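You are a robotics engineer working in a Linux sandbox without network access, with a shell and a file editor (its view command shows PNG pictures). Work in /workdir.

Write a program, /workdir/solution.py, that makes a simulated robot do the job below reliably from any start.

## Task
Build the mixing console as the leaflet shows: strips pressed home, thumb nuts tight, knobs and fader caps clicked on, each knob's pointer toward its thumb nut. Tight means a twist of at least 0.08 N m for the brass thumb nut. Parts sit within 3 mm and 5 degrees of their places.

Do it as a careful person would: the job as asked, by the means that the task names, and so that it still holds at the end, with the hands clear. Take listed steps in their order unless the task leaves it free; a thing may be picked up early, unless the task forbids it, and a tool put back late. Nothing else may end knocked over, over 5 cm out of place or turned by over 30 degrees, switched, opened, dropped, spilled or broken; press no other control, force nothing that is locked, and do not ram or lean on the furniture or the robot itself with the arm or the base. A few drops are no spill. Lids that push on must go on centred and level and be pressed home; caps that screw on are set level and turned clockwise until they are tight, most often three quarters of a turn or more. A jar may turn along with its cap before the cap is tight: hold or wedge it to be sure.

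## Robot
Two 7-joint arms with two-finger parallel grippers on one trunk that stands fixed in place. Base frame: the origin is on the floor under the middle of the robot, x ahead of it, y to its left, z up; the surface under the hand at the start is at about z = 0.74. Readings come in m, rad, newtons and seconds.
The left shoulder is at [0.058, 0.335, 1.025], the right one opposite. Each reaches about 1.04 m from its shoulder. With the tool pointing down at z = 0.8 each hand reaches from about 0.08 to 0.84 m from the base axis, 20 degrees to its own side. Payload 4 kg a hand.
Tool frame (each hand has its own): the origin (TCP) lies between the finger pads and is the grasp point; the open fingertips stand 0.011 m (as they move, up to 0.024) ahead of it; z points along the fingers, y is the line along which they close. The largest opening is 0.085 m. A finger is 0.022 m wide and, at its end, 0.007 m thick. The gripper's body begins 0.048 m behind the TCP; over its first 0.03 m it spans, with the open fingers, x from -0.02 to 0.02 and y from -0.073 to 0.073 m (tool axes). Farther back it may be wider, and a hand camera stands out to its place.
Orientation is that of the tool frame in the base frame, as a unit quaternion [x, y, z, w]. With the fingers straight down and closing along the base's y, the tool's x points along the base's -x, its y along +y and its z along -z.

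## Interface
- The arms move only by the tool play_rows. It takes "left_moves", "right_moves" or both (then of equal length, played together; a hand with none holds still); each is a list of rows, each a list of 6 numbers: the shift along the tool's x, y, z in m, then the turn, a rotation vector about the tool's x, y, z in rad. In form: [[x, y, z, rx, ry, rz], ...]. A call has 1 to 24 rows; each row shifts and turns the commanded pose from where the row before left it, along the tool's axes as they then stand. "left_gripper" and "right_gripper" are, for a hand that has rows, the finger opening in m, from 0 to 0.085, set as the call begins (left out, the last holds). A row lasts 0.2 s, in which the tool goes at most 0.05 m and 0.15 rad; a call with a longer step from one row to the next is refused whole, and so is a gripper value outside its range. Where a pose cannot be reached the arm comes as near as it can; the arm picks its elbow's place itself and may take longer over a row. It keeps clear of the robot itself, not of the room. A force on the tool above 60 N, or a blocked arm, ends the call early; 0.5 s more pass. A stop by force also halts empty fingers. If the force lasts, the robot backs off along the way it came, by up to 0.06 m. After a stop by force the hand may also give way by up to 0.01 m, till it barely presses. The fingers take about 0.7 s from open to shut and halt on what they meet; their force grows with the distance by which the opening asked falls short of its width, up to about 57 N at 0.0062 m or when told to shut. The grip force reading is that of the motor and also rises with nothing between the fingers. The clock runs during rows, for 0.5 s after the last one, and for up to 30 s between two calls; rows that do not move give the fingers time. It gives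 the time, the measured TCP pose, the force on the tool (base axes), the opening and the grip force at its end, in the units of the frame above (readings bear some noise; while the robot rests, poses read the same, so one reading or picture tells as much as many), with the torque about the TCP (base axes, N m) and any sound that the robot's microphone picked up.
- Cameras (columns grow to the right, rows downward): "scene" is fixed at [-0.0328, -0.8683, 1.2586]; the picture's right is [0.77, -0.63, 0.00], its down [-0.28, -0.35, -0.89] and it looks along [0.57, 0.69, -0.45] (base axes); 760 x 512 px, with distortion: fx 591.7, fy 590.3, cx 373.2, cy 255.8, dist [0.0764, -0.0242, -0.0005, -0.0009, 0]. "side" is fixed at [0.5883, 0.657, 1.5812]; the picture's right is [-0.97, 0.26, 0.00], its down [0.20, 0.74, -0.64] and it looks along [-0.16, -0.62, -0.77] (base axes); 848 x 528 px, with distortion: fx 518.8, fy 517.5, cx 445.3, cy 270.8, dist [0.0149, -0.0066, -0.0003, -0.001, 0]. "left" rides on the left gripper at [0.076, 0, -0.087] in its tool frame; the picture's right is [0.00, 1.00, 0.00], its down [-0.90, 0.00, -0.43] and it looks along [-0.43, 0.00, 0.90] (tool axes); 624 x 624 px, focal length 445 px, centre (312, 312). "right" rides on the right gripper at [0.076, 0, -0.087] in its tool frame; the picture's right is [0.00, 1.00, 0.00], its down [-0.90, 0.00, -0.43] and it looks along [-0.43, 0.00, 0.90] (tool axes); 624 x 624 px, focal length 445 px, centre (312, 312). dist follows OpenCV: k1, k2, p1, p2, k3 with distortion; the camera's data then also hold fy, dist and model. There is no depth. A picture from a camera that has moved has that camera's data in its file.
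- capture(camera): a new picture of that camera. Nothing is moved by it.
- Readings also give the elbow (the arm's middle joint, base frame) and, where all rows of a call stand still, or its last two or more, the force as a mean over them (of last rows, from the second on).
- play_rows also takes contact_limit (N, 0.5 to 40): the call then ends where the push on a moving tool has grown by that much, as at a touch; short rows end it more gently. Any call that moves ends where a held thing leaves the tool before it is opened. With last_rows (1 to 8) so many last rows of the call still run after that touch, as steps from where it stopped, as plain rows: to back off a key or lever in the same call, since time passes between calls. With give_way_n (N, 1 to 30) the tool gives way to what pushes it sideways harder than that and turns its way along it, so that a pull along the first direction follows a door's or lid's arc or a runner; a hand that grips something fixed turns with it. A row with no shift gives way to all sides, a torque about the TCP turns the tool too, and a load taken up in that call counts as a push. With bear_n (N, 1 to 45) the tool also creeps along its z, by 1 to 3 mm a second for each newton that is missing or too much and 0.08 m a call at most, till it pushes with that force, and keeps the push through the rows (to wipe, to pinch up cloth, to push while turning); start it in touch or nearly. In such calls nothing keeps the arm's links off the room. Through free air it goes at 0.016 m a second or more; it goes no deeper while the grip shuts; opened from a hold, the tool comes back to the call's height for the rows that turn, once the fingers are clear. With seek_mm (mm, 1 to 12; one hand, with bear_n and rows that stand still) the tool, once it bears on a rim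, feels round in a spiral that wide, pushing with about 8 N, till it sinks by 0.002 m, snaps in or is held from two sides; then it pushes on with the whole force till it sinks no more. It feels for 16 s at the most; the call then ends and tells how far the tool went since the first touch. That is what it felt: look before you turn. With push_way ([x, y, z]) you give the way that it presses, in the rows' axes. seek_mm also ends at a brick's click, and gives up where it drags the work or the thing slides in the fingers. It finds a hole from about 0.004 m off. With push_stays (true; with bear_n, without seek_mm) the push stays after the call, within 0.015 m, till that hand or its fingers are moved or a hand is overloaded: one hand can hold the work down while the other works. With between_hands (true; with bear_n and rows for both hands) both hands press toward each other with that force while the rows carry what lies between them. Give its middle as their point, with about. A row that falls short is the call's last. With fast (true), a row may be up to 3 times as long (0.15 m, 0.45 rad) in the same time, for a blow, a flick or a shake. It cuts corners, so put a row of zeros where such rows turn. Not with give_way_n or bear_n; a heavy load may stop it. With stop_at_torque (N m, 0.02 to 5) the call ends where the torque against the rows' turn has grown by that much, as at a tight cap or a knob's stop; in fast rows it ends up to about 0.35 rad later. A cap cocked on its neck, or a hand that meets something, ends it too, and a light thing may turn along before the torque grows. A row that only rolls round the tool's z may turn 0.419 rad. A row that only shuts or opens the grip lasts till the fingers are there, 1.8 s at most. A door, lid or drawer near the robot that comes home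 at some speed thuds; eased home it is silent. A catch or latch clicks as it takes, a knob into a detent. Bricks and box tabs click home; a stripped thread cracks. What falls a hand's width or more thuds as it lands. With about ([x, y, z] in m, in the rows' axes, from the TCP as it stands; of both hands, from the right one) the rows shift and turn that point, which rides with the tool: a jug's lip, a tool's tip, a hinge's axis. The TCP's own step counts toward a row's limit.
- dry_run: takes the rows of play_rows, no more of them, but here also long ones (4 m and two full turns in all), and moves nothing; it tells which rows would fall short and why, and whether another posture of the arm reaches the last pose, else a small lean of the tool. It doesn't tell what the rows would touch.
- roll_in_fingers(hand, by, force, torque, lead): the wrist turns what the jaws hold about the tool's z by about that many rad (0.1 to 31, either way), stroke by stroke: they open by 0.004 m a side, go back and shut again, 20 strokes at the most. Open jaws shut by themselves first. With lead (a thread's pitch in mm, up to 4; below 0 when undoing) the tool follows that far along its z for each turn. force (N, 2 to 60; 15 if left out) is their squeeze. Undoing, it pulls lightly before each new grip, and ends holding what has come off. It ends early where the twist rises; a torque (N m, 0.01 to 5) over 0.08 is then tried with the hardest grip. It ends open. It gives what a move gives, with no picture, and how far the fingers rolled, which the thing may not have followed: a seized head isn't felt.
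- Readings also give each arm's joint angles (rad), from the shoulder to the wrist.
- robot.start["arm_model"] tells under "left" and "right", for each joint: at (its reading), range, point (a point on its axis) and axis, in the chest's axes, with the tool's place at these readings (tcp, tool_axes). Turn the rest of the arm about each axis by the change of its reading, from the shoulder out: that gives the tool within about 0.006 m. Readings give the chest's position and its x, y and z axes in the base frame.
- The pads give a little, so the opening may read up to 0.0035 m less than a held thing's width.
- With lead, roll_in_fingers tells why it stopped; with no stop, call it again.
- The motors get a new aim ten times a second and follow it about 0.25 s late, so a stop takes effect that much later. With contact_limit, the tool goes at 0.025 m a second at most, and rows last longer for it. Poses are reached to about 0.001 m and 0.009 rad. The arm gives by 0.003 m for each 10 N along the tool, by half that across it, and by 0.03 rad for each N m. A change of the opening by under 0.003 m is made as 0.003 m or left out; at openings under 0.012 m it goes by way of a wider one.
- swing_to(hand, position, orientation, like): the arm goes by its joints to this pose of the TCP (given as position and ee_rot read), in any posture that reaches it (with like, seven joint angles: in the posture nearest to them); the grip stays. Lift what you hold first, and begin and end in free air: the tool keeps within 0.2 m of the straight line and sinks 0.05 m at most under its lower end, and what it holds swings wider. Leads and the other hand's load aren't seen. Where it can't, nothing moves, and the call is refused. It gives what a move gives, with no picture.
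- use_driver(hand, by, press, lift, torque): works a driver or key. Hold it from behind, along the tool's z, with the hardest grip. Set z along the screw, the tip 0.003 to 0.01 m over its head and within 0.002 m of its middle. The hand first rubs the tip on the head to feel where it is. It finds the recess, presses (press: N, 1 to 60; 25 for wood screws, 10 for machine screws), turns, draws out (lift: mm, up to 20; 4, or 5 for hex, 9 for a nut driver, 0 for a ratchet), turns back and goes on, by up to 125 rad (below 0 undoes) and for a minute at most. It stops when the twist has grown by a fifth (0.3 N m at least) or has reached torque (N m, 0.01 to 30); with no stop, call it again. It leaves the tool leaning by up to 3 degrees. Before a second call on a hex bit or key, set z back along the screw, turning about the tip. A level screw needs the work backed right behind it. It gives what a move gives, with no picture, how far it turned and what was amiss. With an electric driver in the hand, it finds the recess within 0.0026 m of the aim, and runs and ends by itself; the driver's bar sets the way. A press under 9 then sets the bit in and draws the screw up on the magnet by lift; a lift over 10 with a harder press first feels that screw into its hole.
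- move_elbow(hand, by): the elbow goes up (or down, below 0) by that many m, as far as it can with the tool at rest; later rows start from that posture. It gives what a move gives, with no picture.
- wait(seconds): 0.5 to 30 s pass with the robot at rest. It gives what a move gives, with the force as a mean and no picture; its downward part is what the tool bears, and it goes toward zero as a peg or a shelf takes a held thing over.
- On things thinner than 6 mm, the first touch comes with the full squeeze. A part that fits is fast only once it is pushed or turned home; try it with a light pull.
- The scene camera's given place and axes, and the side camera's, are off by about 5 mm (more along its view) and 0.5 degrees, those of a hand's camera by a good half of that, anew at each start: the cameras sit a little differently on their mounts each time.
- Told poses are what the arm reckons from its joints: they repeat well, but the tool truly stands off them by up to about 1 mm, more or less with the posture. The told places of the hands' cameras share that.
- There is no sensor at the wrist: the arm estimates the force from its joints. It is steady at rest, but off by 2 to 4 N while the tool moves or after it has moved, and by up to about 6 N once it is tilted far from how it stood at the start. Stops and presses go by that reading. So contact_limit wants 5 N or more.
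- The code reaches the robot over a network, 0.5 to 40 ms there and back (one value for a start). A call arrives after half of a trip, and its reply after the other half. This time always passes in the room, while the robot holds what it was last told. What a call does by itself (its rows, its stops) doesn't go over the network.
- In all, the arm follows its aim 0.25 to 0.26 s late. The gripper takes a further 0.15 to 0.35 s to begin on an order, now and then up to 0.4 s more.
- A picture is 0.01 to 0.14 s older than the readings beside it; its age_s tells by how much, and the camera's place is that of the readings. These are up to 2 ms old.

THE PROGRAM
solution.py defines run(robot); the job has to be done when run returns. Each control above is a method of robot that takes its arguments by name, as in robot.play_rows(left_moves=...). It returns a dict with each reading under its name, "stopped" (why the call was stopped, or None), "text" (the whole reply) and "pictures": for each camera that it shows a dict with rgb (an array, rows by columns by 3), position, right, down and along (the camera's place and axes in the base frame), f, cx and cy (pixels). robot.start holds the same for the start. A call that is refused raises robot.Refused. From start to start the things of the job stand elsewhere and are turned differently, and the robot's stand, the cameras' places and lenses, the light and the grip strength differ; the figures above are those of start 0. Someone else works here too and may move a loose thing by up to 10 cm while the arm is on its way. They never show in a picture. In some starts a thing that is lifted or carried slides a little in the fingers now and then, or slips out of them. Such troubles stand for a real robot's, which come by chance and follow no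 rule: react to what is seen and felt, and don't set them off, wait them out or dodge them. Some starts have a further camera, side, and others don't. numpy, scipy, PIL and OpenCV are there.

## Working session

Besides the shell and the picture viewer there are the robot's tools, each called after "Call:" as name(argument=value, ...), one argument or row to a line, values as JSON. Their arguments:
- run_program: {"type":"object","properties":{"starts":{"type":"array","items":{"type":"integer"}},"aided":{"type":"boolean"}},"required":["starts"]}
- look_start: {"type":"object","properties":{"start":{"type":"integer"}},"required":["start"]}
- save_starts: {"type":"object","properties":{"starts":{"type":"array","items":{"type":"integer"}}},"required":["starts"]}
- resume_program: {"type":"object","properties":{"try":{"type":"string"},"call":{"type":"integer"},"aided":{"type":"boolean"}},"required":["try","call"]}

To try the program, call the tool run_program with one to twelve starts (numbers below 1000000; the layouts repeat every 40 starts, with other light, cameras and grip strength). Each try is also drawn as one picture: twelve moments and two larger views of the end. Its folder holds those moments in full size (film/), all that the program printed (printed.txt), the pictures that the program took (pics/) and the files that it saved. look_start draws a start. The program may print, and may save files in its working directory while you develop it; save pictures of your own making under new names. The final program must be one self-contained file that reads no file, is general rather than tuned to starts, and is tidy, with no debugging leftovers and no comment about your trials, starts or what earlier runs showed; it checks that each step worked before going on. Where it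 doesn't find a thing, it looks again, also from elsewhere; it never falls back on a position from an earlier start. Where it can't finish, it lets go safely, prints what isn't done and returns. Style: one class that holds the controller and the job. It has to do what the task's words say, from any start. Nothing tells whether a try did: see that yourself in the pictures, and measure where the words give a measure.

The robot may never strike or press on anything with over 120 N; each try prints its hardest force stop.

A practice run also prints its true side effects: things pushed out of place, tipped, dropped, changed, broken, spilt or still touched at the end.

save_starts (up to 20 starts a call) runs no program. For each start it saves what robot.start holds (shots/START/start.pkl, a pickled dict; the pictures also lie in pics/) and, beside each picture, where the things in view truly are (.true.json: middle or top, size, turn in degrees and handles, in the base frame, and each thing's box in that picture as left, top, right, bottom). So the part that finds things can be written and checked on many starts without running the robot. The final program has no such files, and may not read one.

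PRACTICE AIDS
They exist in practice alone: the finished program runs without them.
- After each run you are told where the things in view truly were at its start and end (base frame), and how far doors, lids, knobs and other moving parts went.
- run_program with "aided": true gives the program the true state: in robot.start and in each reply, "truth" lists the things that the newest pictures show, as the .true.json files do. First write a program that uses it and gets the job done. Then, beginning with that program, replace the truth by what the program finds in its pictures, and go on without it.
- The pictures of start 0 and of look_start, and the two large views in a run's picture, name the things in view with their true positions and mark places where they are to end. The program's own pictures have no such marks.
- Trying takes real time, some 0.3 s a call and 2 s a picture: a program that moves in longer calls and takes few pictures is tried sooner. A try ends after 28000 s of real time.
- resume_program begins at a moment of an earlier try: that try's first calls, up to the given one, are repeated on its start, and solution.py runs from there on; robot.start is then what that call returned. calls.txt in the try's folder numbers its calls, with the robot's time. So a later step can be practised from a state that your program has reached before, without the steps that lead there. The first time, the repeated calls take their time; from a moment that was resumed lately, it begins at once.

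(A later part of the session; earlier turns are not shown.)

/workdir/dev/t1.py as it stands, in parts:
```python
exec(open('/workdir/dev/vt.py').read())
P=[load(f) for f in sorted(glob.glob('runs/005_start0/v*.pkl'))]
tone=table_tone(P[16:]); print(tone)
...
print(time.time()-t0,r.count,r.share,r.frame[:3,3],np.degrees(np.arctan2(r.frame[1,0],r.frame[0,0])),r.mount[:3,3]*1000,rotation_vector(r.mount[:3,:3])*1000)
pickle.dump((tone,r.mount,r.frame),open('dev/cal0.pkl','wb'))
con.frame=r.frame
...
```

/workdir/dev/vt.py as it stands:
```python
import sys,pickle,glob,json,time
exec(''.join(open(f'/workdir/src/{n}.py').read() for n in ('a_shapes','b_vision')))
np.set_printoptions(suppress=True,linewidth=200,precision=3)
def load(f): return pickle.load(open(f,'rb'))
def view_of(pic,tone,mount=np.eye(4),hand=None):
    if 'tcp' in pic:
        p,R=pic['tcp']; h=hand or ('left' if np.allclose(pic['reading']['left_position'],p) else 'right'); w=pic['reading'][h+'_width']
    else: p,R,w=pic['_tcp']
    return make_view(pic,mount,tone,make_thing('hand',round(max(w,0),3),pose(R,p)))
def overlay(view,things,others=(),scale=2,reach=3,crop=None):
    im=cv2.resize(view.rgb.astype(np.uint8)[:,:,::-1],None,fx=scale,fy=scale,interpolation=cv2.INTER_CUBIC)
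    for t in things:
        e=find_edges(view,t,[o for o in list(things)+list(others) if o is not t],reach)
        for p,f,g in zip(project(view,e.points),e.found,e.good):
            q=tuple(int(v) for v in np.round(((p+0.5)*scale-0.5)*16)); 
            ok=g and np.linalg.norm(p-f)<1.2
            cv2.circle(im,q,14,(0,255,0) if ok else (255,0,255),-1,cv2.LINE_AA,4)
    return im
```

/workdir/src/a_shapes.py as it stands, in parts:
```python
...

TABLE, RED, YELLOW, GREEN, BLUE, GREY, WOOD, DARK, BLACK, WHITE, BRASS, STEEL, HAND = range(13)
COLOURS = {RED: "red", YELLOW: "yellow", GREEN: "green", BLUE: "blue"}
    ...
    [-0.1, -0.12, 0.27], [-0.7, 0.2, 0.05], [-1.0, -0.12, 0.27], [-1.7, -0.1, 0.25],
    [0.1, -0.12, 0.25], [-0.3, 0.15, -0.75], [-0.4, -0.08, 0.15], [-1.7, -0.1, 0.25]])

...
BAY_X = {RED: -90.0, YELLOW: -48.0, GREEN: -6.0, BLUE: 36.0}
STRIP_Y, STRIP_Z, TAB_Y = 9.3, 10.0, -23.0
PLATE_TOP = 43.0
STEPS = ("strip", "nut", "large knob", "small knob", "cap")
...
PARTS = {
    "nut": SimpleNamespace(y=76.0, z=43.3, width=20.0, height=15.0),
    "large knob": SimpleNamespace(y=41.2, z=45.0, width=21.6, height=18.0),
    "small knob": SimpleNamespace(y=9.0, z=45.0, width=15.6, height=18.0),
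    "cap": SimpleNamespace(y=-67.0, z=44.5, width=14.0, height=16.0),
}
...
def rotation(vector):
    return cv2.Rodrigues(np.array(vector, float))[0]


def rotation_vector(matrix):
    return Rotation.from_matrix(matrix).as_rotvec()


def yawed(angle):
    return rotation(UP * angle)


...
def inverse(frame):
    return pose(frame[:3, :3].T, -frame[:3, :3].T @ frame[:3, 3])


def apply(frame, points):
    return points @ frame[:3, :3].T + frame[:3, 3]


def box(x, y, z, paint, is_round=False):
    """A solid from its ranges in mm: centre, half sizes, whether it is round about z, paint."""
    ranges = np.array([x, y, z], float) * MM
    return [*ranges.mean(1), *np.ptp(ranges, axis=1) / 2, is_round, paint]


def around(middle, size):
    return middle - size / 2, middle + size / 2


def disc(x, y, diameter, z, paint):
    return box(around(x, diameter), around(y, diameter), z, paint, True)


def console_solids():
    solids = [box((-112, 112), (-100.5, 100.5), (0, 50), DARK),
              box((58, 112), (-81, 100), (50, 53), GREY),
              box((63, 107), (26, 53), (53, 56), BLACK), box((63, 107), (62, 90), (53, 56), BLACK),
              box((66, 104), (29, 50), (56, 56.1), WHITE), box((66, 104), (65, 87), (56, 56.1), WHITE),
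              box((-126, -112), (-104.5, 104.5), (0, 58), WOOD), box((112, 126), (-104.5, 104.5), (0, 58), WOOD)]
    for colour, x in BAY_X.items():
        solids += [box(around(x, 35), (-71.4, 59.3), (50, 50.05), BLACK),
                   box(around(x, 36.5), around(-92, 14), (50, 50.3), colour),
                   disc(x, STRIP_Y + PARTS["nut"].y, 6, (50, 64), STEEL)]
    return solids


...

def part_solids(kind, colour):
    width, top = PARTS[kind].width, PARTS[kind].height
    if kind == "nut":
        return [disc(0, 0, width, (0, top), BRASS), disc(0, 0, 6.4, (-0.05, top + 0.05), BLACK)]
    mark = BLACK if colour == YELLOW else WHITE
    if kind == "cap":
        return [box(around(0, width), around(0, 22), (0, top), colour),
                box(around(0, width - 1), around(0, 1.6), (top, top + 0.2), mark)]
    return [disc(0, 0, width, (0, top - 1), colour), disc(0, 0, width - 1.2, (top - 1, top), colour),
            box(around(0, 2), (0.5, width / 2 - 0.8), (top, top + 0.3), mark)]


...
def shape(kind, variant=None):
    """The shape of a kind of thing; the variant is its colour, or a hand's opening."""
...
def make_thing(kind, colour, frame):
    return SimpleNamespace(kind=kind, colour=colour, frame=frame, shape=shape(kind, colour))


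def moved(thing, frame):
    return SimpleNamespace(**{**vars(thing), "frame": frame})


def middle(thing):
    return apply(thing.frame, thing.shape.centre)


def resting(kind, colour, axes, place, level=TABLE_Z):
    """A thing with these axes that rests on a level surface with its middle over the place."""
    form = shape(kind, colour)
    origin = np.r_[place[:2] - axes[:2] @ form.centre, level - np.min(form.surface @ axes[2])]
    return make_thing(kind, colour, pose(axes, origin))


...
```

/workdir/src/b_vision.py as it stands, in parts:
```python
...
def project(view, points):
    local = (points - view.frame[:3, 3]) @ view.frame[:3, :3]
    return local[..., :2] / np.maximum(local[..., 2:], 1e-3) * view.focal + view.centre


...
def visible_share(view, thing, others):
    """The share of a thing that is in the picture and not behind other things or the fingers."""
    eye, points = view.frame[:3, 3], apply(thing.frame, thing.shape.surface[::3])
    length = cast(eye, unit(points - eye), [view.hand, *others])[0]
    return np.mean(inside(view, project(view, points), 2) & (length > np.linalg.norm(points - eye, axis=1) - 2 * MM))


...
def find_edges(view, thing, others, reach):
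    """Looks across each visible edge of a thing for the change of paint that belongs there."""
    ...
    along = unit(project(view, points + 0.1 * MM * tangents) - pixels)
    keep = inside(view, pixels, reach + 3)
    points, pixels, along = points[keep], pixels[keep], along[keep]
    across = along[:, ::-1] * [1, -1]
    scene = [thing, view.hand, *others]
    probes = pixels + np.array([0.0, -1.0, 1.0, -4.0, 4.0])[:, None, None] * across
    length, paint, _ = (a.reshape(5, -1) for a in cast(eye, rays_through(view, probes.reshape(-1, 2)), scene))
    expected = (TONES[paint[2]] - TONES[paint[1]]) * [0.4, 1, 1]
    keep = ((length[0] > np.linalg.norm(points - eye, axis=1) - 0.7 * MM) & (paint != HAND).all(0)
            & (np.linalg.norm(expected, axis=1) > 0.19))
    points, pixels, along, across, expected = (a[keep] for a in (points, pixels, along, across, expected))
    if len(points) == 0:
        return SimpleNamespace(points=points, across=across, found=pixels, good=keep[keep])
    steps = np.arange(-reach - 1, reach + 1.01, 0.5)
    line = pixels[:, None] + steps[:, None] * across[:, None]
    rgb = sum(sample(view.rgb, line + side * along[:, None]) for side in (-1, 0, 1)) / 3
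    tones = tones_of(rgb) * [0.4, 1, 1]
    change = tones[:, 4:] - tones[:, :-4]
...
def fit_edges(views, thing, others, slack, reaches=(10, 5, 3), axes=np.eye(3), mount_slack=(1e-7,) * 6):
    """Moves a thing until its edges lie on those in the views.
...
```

View /workdir/dev/m.png

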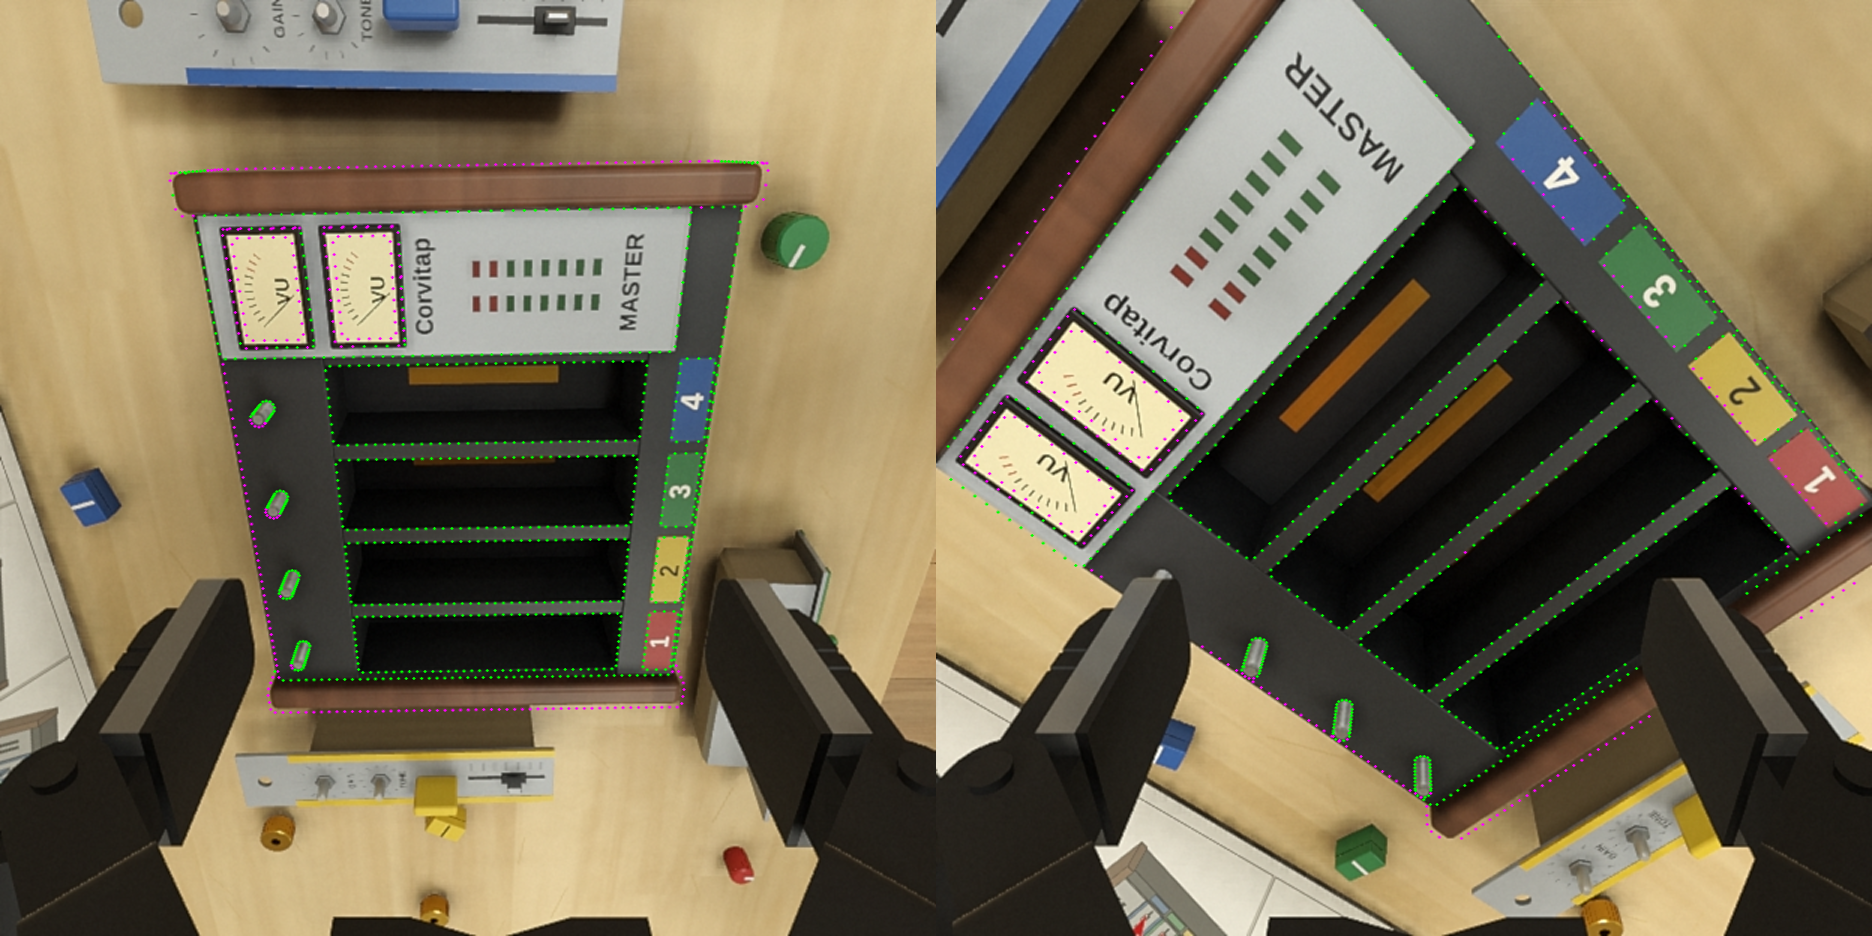

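```bash
cd /workdir; cat > dev/dims.py <<'EOF'
exec(open('/workdir/dev/vt.py').read())
from scipy.optimize import least_squares
def fit_dims(pairs,reach=4,which=None):
    """pairs: (view, thing, others); prints refined bounds of each solid"""
    S=pairs[0][1].shape.solids
    E=[(v,t,find_edges(v,t,o,reach)) for v,t,o in pairs]
    for k,s in enumerate(S):
        if which and k not in which: continue
        data=[]
        for v,t,e in E:
            loc=apply(inverse(t.frame),e.points); rel=(loc-s[:3])/s[3:6]
            if s[6]: m=(np.abs(np.hypot(rel[:,0],rel[:,1])-1)<1e-6)&(np.abs(rel[:,2])<1+1e-6)
            else: m=((np.abs(np.abs(rel)-1)<1e-6).sum(1)==2)&(np.abs(rel)<1+1e-6).all(1)
            m&=e.good
            if m.any(): data.append((v,t,rel[m],e.across[m],e.found[m]))
        if not data: continue
        x0=np.c_[s[:3]-s[3:6],s[:3]+s[3:6]].ravel()*1000
        def res(x):
            b=x.reshape(3,2)/1000; c=b.mean(1); h=(b[:,1]-b[:,0])/2
            r=[((f-project(v,apply(t.frame,c+h*rel)))*a).sum(1) for v,t,rel,a,f in data]
            return np.concatenate(r+[(x-x0)*0.3])
        r=least_squares(res,x0,loss='soft_l1',f_scale=0.5); sd=np.sqrt(np.diag(np.linalg.inv(r.jac.T@r.jac)))*0.6
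        print(k,int(s[7]),sum(len(d[2]) for d in data),' '.join('%.1f>%.2f%s'%(a,b,'?' if c>0.25 else '') for a,b,c in zip(x0,r.x,sd)),'med %.2f'%np.median(np.abs(r.fun)))
EOF
cat > dev/t2.py <<'EOF'
exec(open('/workdir/dev/dims.py').read())
P=[load(f) for f in sorted(glob.glob('runs/005_start0/v*.pkl'))]
tone,mount,fr=load('dev/cal0.pkl')
V=[view_of(p,tone) for p in P]
con=make_thing('console',None,fr)
r=fit_edges(V[:16],con,[],[.01,.01,1e-7,1e-7,1e-7,.05],(14,8,4,3),mount_slack=[.005]*3+[.01]*3)
print(r.count,r.share,r.frame[:3,3]*1000,np.degrees(np.arctan2(r.frame[1,0],r.frame[0,0])),r.mount[:3,3]*1000,rotation_vector(r.mount[:3,:3])*1000)
mount=r.mount; con.frame=r.frame; pickle.dump((tone,r.mount,r.frame),open('dev/cal0.pkl','wb'))
V=[view_of(p,tone,mount) for p in P]
pairs=[]
for v in V[:16]:
    r=fit_edges([v],con,[],[.001,.001,.001,1e-7,1e-7,.003],(4,3)); print(r.shift[:3]*1000,round(r.share,2),end=' ')
    pairs.append((v,moved(con,r.frame),[]))
print(); fit_dims(pairs,5)
st=resting('strip',BLUE,yawed(np.radians(-91)),np.array([0.626,-0.266]))
r=fit_edges(V[16:24],st,[con],[.01,.01,1e-7,1e-7,1e-7,.05],(10,5,3)); print(r.count,r.share,r.shift*1000); st.frame=r.frame
red=resting('strip',RED,yawed(np.radians(179))@rotation([0,np.radians(-84),0]),np.array([0.434,-0.517]))
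names=[f[-7:-4] for f in sorted(glob.glob('runs/005_start0/v*.pkl'))]; RV=[V[names.index(n)] for n in ('v25','v27','v29','v31')]
r=fit_edges(RV,red,[con],[.01,.01,.001,.05,.05,.05],(10,5,3)); print(r.count,r.share,r.shift*1000); red.frame=r.frame
fit_dims([(v,st,[con]) for v in V[16:24]+V[:16]],4)
fit_dims([(v,st,[con]) for v in V[16:24]+V[:16]]+[(v,red,[]) for v in RV],4,which=(0,1,4))
cv2.imwrite('dev/m.png',np.hstack([overlay(V[18],[st],[con],scale=1.5),overlay(RV[1],[red],scale=1.5)]))
EOF
python dev/t2.py
```

```text
11557 0.6924090827392008 [586.449 -93.532 740.   ] -89.34432936999755 [-2.065 -0.528 -3.155] [ 1.592 -1.832  0.306]
[ 0.033 -0.009 -0.088] 0.76 [ 0.223  0.131 -0.853] 0.82 [-0.218  0.007 -0.414] 0.74 [-0.018  0.173 -0.338] 0.72 [-0.158 -0.16  -0.001] 0.64 [ 0.063 -0.081  0.244] 0.62 [-0.007  0.207  0.114] 0.7 [-0.108 -0.068 -0.07 ] 0.75 [ 0.24  -0.03  -0.177] 0.7 [ 0.289  0.095 -0.26 ] 0.73 [-0.15   0.136 -0.251] 0.71 [-0.028  0.213  0.045] 0.71 [ 0.186 -0.162  0.318] 0.63 [0.034 0.064 0.227] 0.67 [-0.022 -0.007  0.228] 0.7 [0.162 0.197 0.007] 0.74 
0 7 2144 -112.0>-112.13 112.0>112.21 -100.5>-101.03 100.5>101.85 0.0>2.70? 50.0>49.58 med 0.30
1 5 1825 58.0>58.11 112.0>111.79 -81.0>-81.12 100.0>99.73 50.0>53.06 53.0>53.04 med 0.18
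2 8 599 63.0>62.03 107.0>107.87 26.0>25.43 53.0>55.09 53.0>53.67 56.0>55.19 med 0.21
3 8 625 63.0>61.95 107.0>107.85 62.0>61.50 90.0>91.33 53.0>53.72 56.0>55.09 med 0.23
4 9 368 66.0>64.65 104.0>105.16 29.0>28.09 50.0>52.55 56.0>56.00? 56.1>56.09 med 0.18
5 9 406 66.0>64.59 104.0>105.12 65.0>64.20 87.0>88.62 56.0>56.00? 56.1>56.14 med 0.22
6 6 790 -126.0>-125.29 -112.0>-112.23 -104.5>-103.71 104.5>104.21 0.0>9.76? 58.0>56.60 med 0.43
7 6 876 112.0>111.80 126.0>125.92 -104.5>-103.35 104.5>104.47 0.0>30.87? 58.0>56.05 med 0.38
8 8 1270 -107.5>-107.46 -72.5>-72.58 -71.4>-71.82 59.3>59.64 50.0>50.00? 50.0>50.00 med 0.18
9 1 335 -108.2>-108.20 -71.8>-71.87 -99.0>-98.89 -85.0>-84.61 50.0>50.00? 50.3>50.49 med 0.15
10 11 440 -93.0>-93.07 -87.0>-87.15 82.3>82.22 88.3>88.20 50.0>50.54 64.0>63.04 med 0.26
11 8 1343 -65.5>-65.58 -30.5>-30.52 -71.4>-71.75 59.3>59.71 50.0>50.00? 50.0>50.05 med 0.15
12 2 353 -66.2>-66.17 -29.8>-29.75 -99.0>-98.91 -85.0>-84.53 50.0>50.00? 50.3>50.46 med 0.15
13 11 442 -51.0>-50.95 -45.0>-45.20 82.3>82.24 88.3>88.25 50.0>50.35 64.0>62.86 med 0.28
14 8 1337 -23.5>-23.59 11.5>11.56 -71.4>-71.72 59.3>59.81 50.0>50.00? 50.0>49.89 med 0.17
15 3 378 -24.2>-24.01 12.3>12.26 -99.0>-98.85 -85.0>-84.54 50.0>50.00? 50.3>50.70 med 0.19
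16 11 488 -9.0>-8.88 -3.0>-3.13 82.3>82.32 88.3>88.32 50.0>50.29 64.0>62.72 med 0.30
17 8 1283 18.5>18.55 53.5>53.68 -71.4>-71.75 59.3>59.89 50.0>50.00? 50.0>49.81 med 0.15
18 4 360 17.8>18.08 54.3>54.34 -99.0>-98.87 -85.0>-84.52 50.0>50.00? 50.3>50.71 med 0.21
19 11 423 33.0>33.36 39.0>38.92 82.3>82.44 88.3>88.29 50.0>50.14 64.0>62.87 med 0.36
3313 0.8196437407224146 [-0.399  0.456  0.     0.     0.    -1.155]
915 0.5903225806451613 [ -0.768  -0.271  -0.725  -1.715 -23.111   3.255]
0 11 253 -16.5>-18.13 16.5>15.43 -79.4>-78.08 48.6>48.02 0.0>1.45? 40.0>39.70? med 0.84
1 5 2605 -20.5>-20.58 20.5>20.66 -90.0>-89.93 90.0>89.97 40.0>41.90 43.0>43.35 med 0.36
2 4 3029 -20.5>-20.65 -15.5>-15.40 -90.0>-90.14 60.0>60.15 43.0>43.53 43.2>43.56 med 0.25
3 4 2139 15.5>15.54 20.5>20.71 -90.0>-90.16 60.0>60.22 43.0>43.34 43.2>43.39 med 0.26
4 4 523 -3.5>-3.03 3.5>3.18 -35.0>-34.33 -11.0>-11.67 43.0>44.20 65.0>64.41 med 0.39
5 8 338 -1.1>-1.07 1.1>1.26 -85.0>-85.01 -41.0>-41.04 43.0>43.00? 43.1>43.54 med 0.20
6 8 235 -4.0>-3.80 4.0>3.95 -74.0>-73.96 -60.0>-60.11 43.0>43.57 45.0>44.63 med 0.22
7 11 80 -1.5>-1.25 1.5>1.54 -71.0>-70.59 -63.0>-63.23 45.0>45.49? 53.0>52.59? med 0.91
8 11 11 -3.0>-2.72? 3.0>4.14? 38.2>37.51? 44.2>44.75? 43.0>43.00? 55.0>54.37? med 0.26
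9 11 14 -3.0>-3.86? 3.0>3.38? 6.0>6.20? 12.0>13.21? 43.0>43.00? 55.0>54.13? med 0.28
0 11 459 -16.5>-17.96 16.5>15.67 -79.4>-79.99 48.6>50.41 0.0>0.98 40.0>38.93? med 0.60
1 5 3044 -20.5>-20.51 20.5>20.69 -90.0>-89.98 90.0>90.07 40.0>41.11 43.0>43.14 med 0.39
4 4 634 -3.5>-2.96 3.5>3.08 -35.0>-34.34 -11.0>-11.61 43.0>43.92 65.0>64.71 med 0.46
```

View /workdir/dev/m.png

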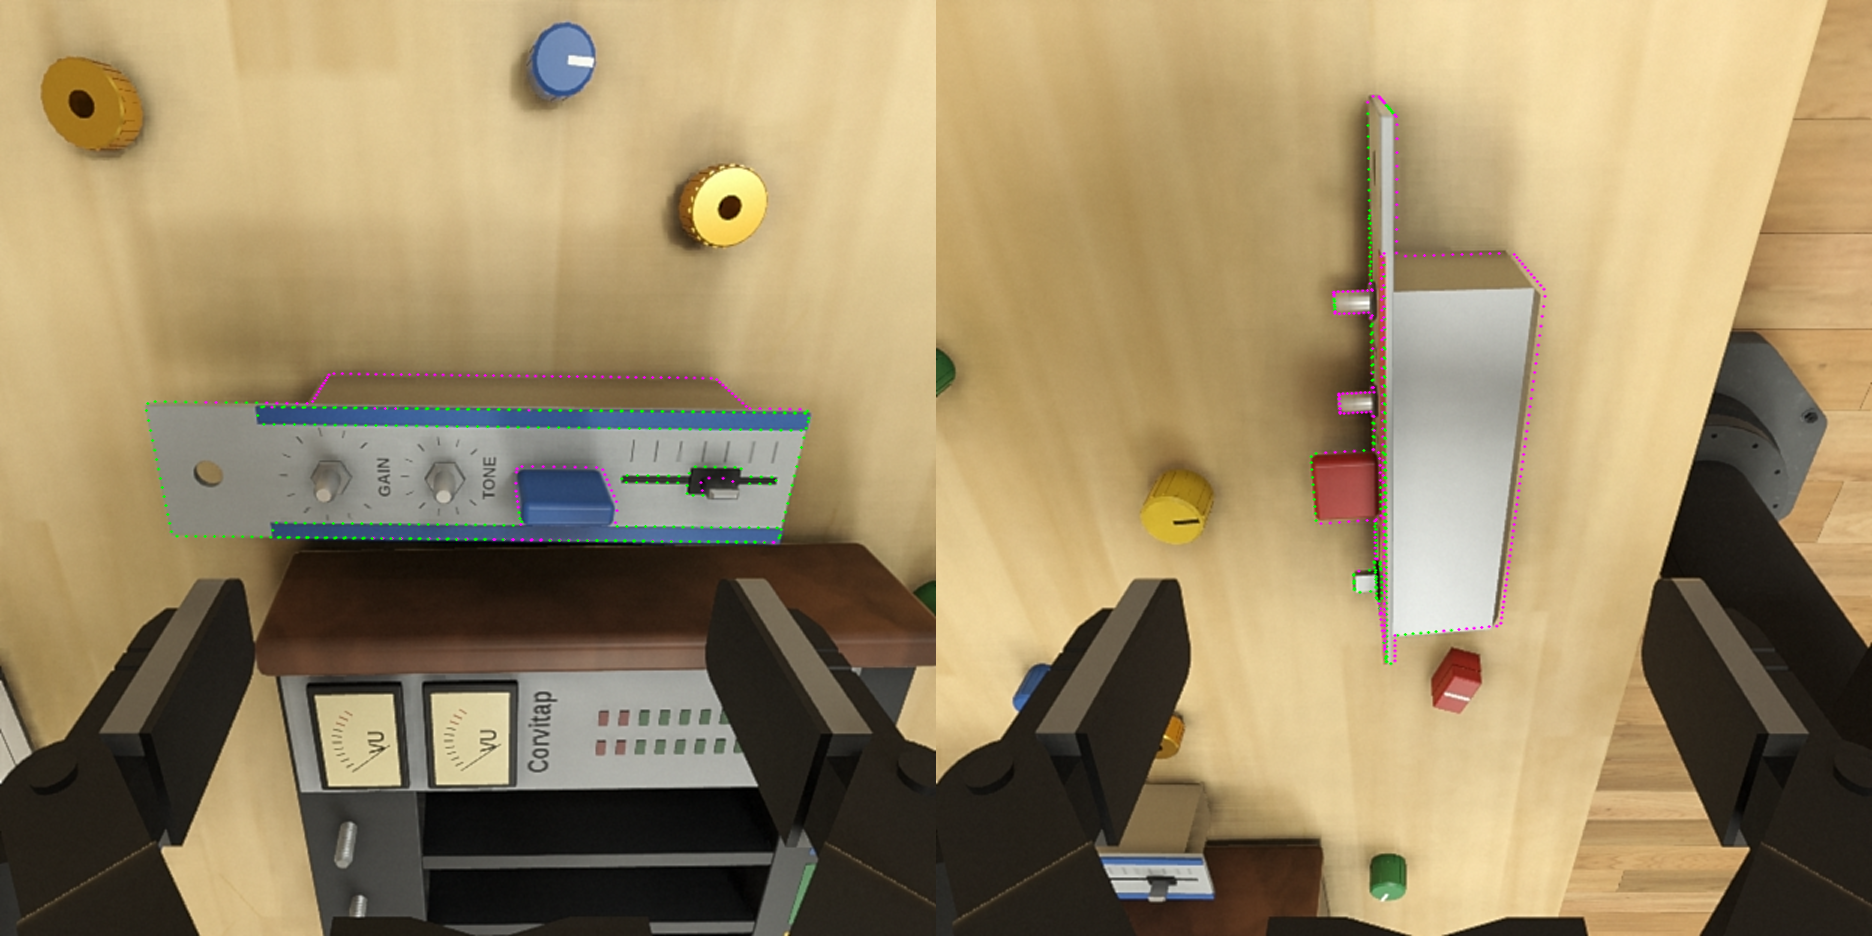

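```bash
cd /workdir; python - <<'EOF'
s=open('src/a_shapes.py').read()
s=s.replace("BRASS, STEEL, HAND = range(13)","BRASS, STEEL, MIRROR, HAND = range(14)")
s=s.replace("[-0.4, -0.08, 0.15], [-1.7, -0.1, 0.25]])","[-0.3, -0.1, 0.22], [-0.4, -0.05, 0.1], [-1.7, -0.1, 0.25]])")
a=s.index("    solids = [box((-112, 112)"); b=s.index("def part_solids")
s=s[:a]+'''    solids = [box((-112, 112), (-101, 101.7), (0, 49.9), DARK), box((58.1, 112), (-81.1, 99.7), (50, 53), GREY),
              box((-126, -112), (-104, 104.5), (0, 57), WOOD), box((112, 126), (-104, 104.5), (0, 57), WOOD)]
    for y in (40.3, 76.4):
        solids += [box((62, 108), around(y, 29.8), (53, 55.1), BLACK), box((64.7, 105.2), around(y, 24.4), (55.1, 55.3), WHITE)]
    for colour, x in BAY_X.items():
        solids += [box(around(x, 35.1), (-71.75, 59.75), (49.9, 50), BLACK),
                   box(around(x, 36.3), (-98.9, -84.55), (50, 50.5), colour),
                   disc(x, STRIP_Y + PARTS["nut"].y, 5.8, (50, 63), STEEL)]
    return solids


def strip_solids(colour):
    solids = [box(around(0, 33), (-79.4, 48.6), (0, 40.4), MIRROR),
              box(around(0, 41.1), (-90, 90), (40.4, PLATE_TOP), GREY),
              box((-20.65, -15.45), (-90.15, 60.2), (PLATE_TOP, PLATE_TOP + 0.2), colour),
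              box((15.45, 20.65), (-90.15, 60.2), (PLATE_TOP, PLATE_TOP + 0.2), colour),
              box(around(0, 6.4), around(TAB_Y, 23), (PLATE_TOP, 64.7), colour),
              box(around(0, 2.3), (-85, -41), (PLATE_TOP, PLATE_TOP + 0.2), BLACK),
              box(around(0, 7.8), around(PARTS["cap"].y, 13.9), (PLATE_TOP, 44.6), BLACK),
              box(around(0, 3), around(PARTS["cap"].y, 8), (44.6, 53), MIRROR)]
    return solids + [disc(0, PARTS[kind].y, 6, (PLATE_TOP, 55), MIRROR) for kind in ("large knob", "small knob")]


'''+s[b:]
s=s.replace("PLATE_TOP = 43.0","PLATE_TOP = 43.2").replace("9.3, 10.0, -23.0","9.25, 10.0, -23.0")
open('src/a_shapes.py','w').write(s)
s=open('src/b_vision.py').read()
s=s.replace("""(paint != HAND).all(0)
            & (""","""(paint != HAND).all(0)
            & ~np.isin(paint[1:3], (WOOD, MIRROR)).any(0) & (""")
open('src/b_vision.py','w').write(s)
EOF
cat > dev/t3.py <<'EOF'
exec(open('/workdir/dev/dims.py').read())
P=[load(f) for f in sorted(glob.glob('runs/005_start0/v*.pkl'))]
tone,mount,fr=load('dev/cal0.pkl')
V=[view_of(p,tone) for p in P]
con=make_thing('console',None,fr)
r=fit_edges(V[:16],con,[],[.01,.01,1e-7,1e-7,1e-7,.05],(14,8,4,3),mount_slack=[.005]*3+[.01]*3)
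print(r.count,r.share,r.frame[:3,3]*1000,np.degrees(np.arctan2(r.frame[1,0],r.frame[0,0])),r.mount[:3,3]*1000,rotation_vector(r.mount[:3,:3])*1000)
mount=r.mount; con.frame=r.frame; pickle.dump((tone,r.mount,r.frame),open('dev/cal0.pkl','wb'))
V=[view_of(p,tone,mount) for p in P]
fit_dims([(v,con,[]) for v in V[:16]],4,which=(0,4,5))
st=resting('strip',BLUE,yawed(np.radians(-91)),np.array([0.626,-0.266]))
ims=[]
for kind,col,xy,yaw,extra in (('nut',None,(0.556,-0.335),0,['006_start0/b0']),('nut',None,(0.728,-0.361),0,[]),('small knob',BLUE,(0.6035,-0.3697),-93.5,['007_start0/c0']),('large knob',GREEN,(0.4465,-0.189),-22,['006_start0/c0']),('large knob',YELLOW,(0.519,-0.476),96,[]),('cap',RED,(0.4123,-0.3737),67-90,['006_start0/d0']),('cap',BLUE,(0.781,-0.0648),17.5,[])):
    t=resting(kind,col,yawed(np.radians(yaw)),np.array(xy))
    W=[v for v in V+[view_of(load('runs/'+e+'.pkl'),tone,mount) for e in extra] if visible_share(v,t,[con,st])>0.9 and np.linalg.norm(v.frame[:3,3]-middle(t))<0.33]
    r=fit_edges(W,t,[con,st],[.005,.005,1e-7,1e-7,1e-7,.2],(8,4,3)); t.frame=r.frame
    print(kind,col,len(W),r.count,round(r.share,2),r.shift*1000)
    print('   each',[np.round(fit_edges([v],t,[con,st],[.005,.005,1e-7,1e-7,1e-7,.2],(5,3)).shift[[0,1,5]]*[1000,1000,57],1).tolist() for v in W[-6:]])
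    fit_dims([(v,t,[con,st]) for v in W],3)
    v=min(W,key=lambda v:np.linalg.norm(v.frame[:3,3]-middle(t))); u=((project(v,middle(t))+0.5)*3).astype(int)
    im=np.pad(overlay(v,[t],[con,st],scale=3),((150,150),(150,150),(0,0))); ims.append(im[u[1]:u[1]+300,u[0]:u[0]+300])
cv2.imwrite('dev/m.png',np.vstack([np.hstack(ims[:4]),np.hstack(ims[4:]+ims[:1])]))
EOF
python dev/t3.py
```

```text
12496 0.9205156537753223 [586.49  -93.547 740.   ] -89.35954651358156 [-1.988 -0.818 -3.146] [ 0.559 -2.038  1.163]
0 7 1378 -112.0>-111.95? 112.0>112.77 -101.0>-101.05 101.7>101.96 0.0>1.83? 49.9>49.43 med 0.19
4 8 699 62.0>61.99 108.0>107.86 25.4>25.23 55.2>55.13 53.0>53.90 55.1>55.08 med 0.16
5 9 485 64.7>64.64 105.2>105.12 28.1>27.96 52.5>52.43 55.1>55.10? 55.3>56.19 med 0.14
nut None 9 850 0.74 [ -0.903   0.332   0.     -0.      0.    -87.528]
   each [[-0.1, 0.0, 0.7], [-0.0, 0.0, -0.0], [0.0, -0.1, 0.0], [0.0, -0.1, 0.0], [-0.1, -0.5, -3.1], [0.5, -0.1, -1.6]]
0 10 906 -10.0>-10.28 10.0>10.43 -10.0>-10.19 10.0>10.38 0.0>2.96 15.0>14.60 med 0.38
1 8 220 -3.2>-2.91 3.2>3.12 -3.2>-2.87 3.2>3.15 -0.0>-0.05? 15.1>15.05 med 0.15
nut None 5 396 0.66 [ 0.464 -0.126 -0.    -0.    -0.     1.446]
   each [[-0.4, 0.2, 5.0], [0.1, 0.2, 0.0], [0.1, -0.1, 0.0], [-0.1, -1.2, 7.2], [0.1, -0.1, 0.0]]
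0 10 454 -10.0>-10.56 10.0>10.38 -10.0>-10.46 10.0>10.51 0.0>2.74 15.0>14.14 med 0.39
1 8 122 -3.2>-3.20 3.2>3.14 -3.2>-3.07 3.2>3.27 -0.0>-0.05? 15.1>14.74 med 0.19
small knob 4 8 675 0.71 [  -0.187    0.063   -0.       0.      -0.    -123.756]
   each [[-0.1, -0.3, 0.3], [-0.0, -0.0, 10.1], [0.2, -0.0, 0.5], [0.1, 0.0, 1.7], [0.1, 0.1, -0.3], [0.2, 0.3, 2.7]]
0 4 605 -7.8>-8.01 7.8>8.18 -7.8>-8.10 7.8>8.09 0.0>0.49 17.0>16.26 med 0.25
1 4 182 -7.2>-8.10 7.2>7.73 -7.2>-7.55 7.2>7.58 17.0>17.00? 18.0>17.27 med 0.27
2 9 17 -1.0>-1.69 1.0>1.00? 0.5>0.50? 7.0>7.01 18.0>18.00? 18.3>18.21 med 0.09
large knob 3 5 651 0.83 [ -0.29   -0.038  -0.      0.     -0.    -12.449]
   each [[-0.2, 0.0, -0.5], [-0.2, -0.0, -2.4], [-0.1, 0.1, -0.2], [0.0, -0.0, 1.2], [0.5, -0.1, 0.0]]
0 3 453 -10.8>-10.91 10.8>11.08 -10.8>-11.07 10.8>11.03 0.0>0.33 17.0>16.39 med 0.37
1 3 188 -10.2>-10.63 10.2>10.64 -10.2>-10.82 10.2>10.79 17.0>17.00? 18.0>17.13 med 0.20
2 9 130 -1.0>-1.01 1.0>1.14 0.5>0.89 10.0>10.41 18.0>18.00? 18.3>18.27 med 0.31
large knob 2 4 522 0.84 [-0.29  0.05 -0.   -0.   -0.   -7.71]
   each [[-0.6, 0.0, -0.1], [-0.2, -0.7, -1.1], [0.4, 0.0, 0.8], [-0.1, 0.2, -0.1]]
0 2 359 -10.8>-11.10 10.8>11.03 -10.8>-11.24 10.8>10.78 0.0>-0.25 17.0>15.78 med 0.22
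1 2 155 -10.2>-10.70 10.2>10.63 -10.2>-10.74 10.2>10.40 17.0>17.00? 18.0>16.70 med 0.22
2 8 97 -1.0>-0.85 1.0>0.79 0.5>0.77 10.0>9.99 18.0>18.00? 18.3>17.78 med 0.17
cap 1 4 538 0.79 [ 0.42  -1.051 -0.     0.     0.    30.525]
   each [[-0.3, 0.0, 0.2], [-0.0, -0.3, -1.7], [0.5, -0.0, 1.9], [0.1, -0.0, -0.5]]
0 1 515 -7.0>-6.96 7.0>6.85 -11.0>-11.74 11.0>11.91 0.0>-0.36 16.0>15.16 med 0.26
1 9 144 -6.5>-6.16 6.5>6.24 -0.8>-0.96 0.8>1.05 16.0>16.00? 16.2>16.00 med 0.15
cap 4 1 138 0.83 [  1.541   0.13    0.      0.     -0.    -23.677]
   each [[0.0, -0.0, -0.0]]
0 4 130 -7.0>-6.84? 7.0>6.80? -11.0>-11.62? 11.0>11.94? 0.0>-0.01? 16.0>15.97? med 0.16
1 9 36 -6.5>-6.06? 6.5>6.31? -0.8>-1.04? 0.8>1.02? 16.0>16.00? 16.2>16.26? med 0.04
```

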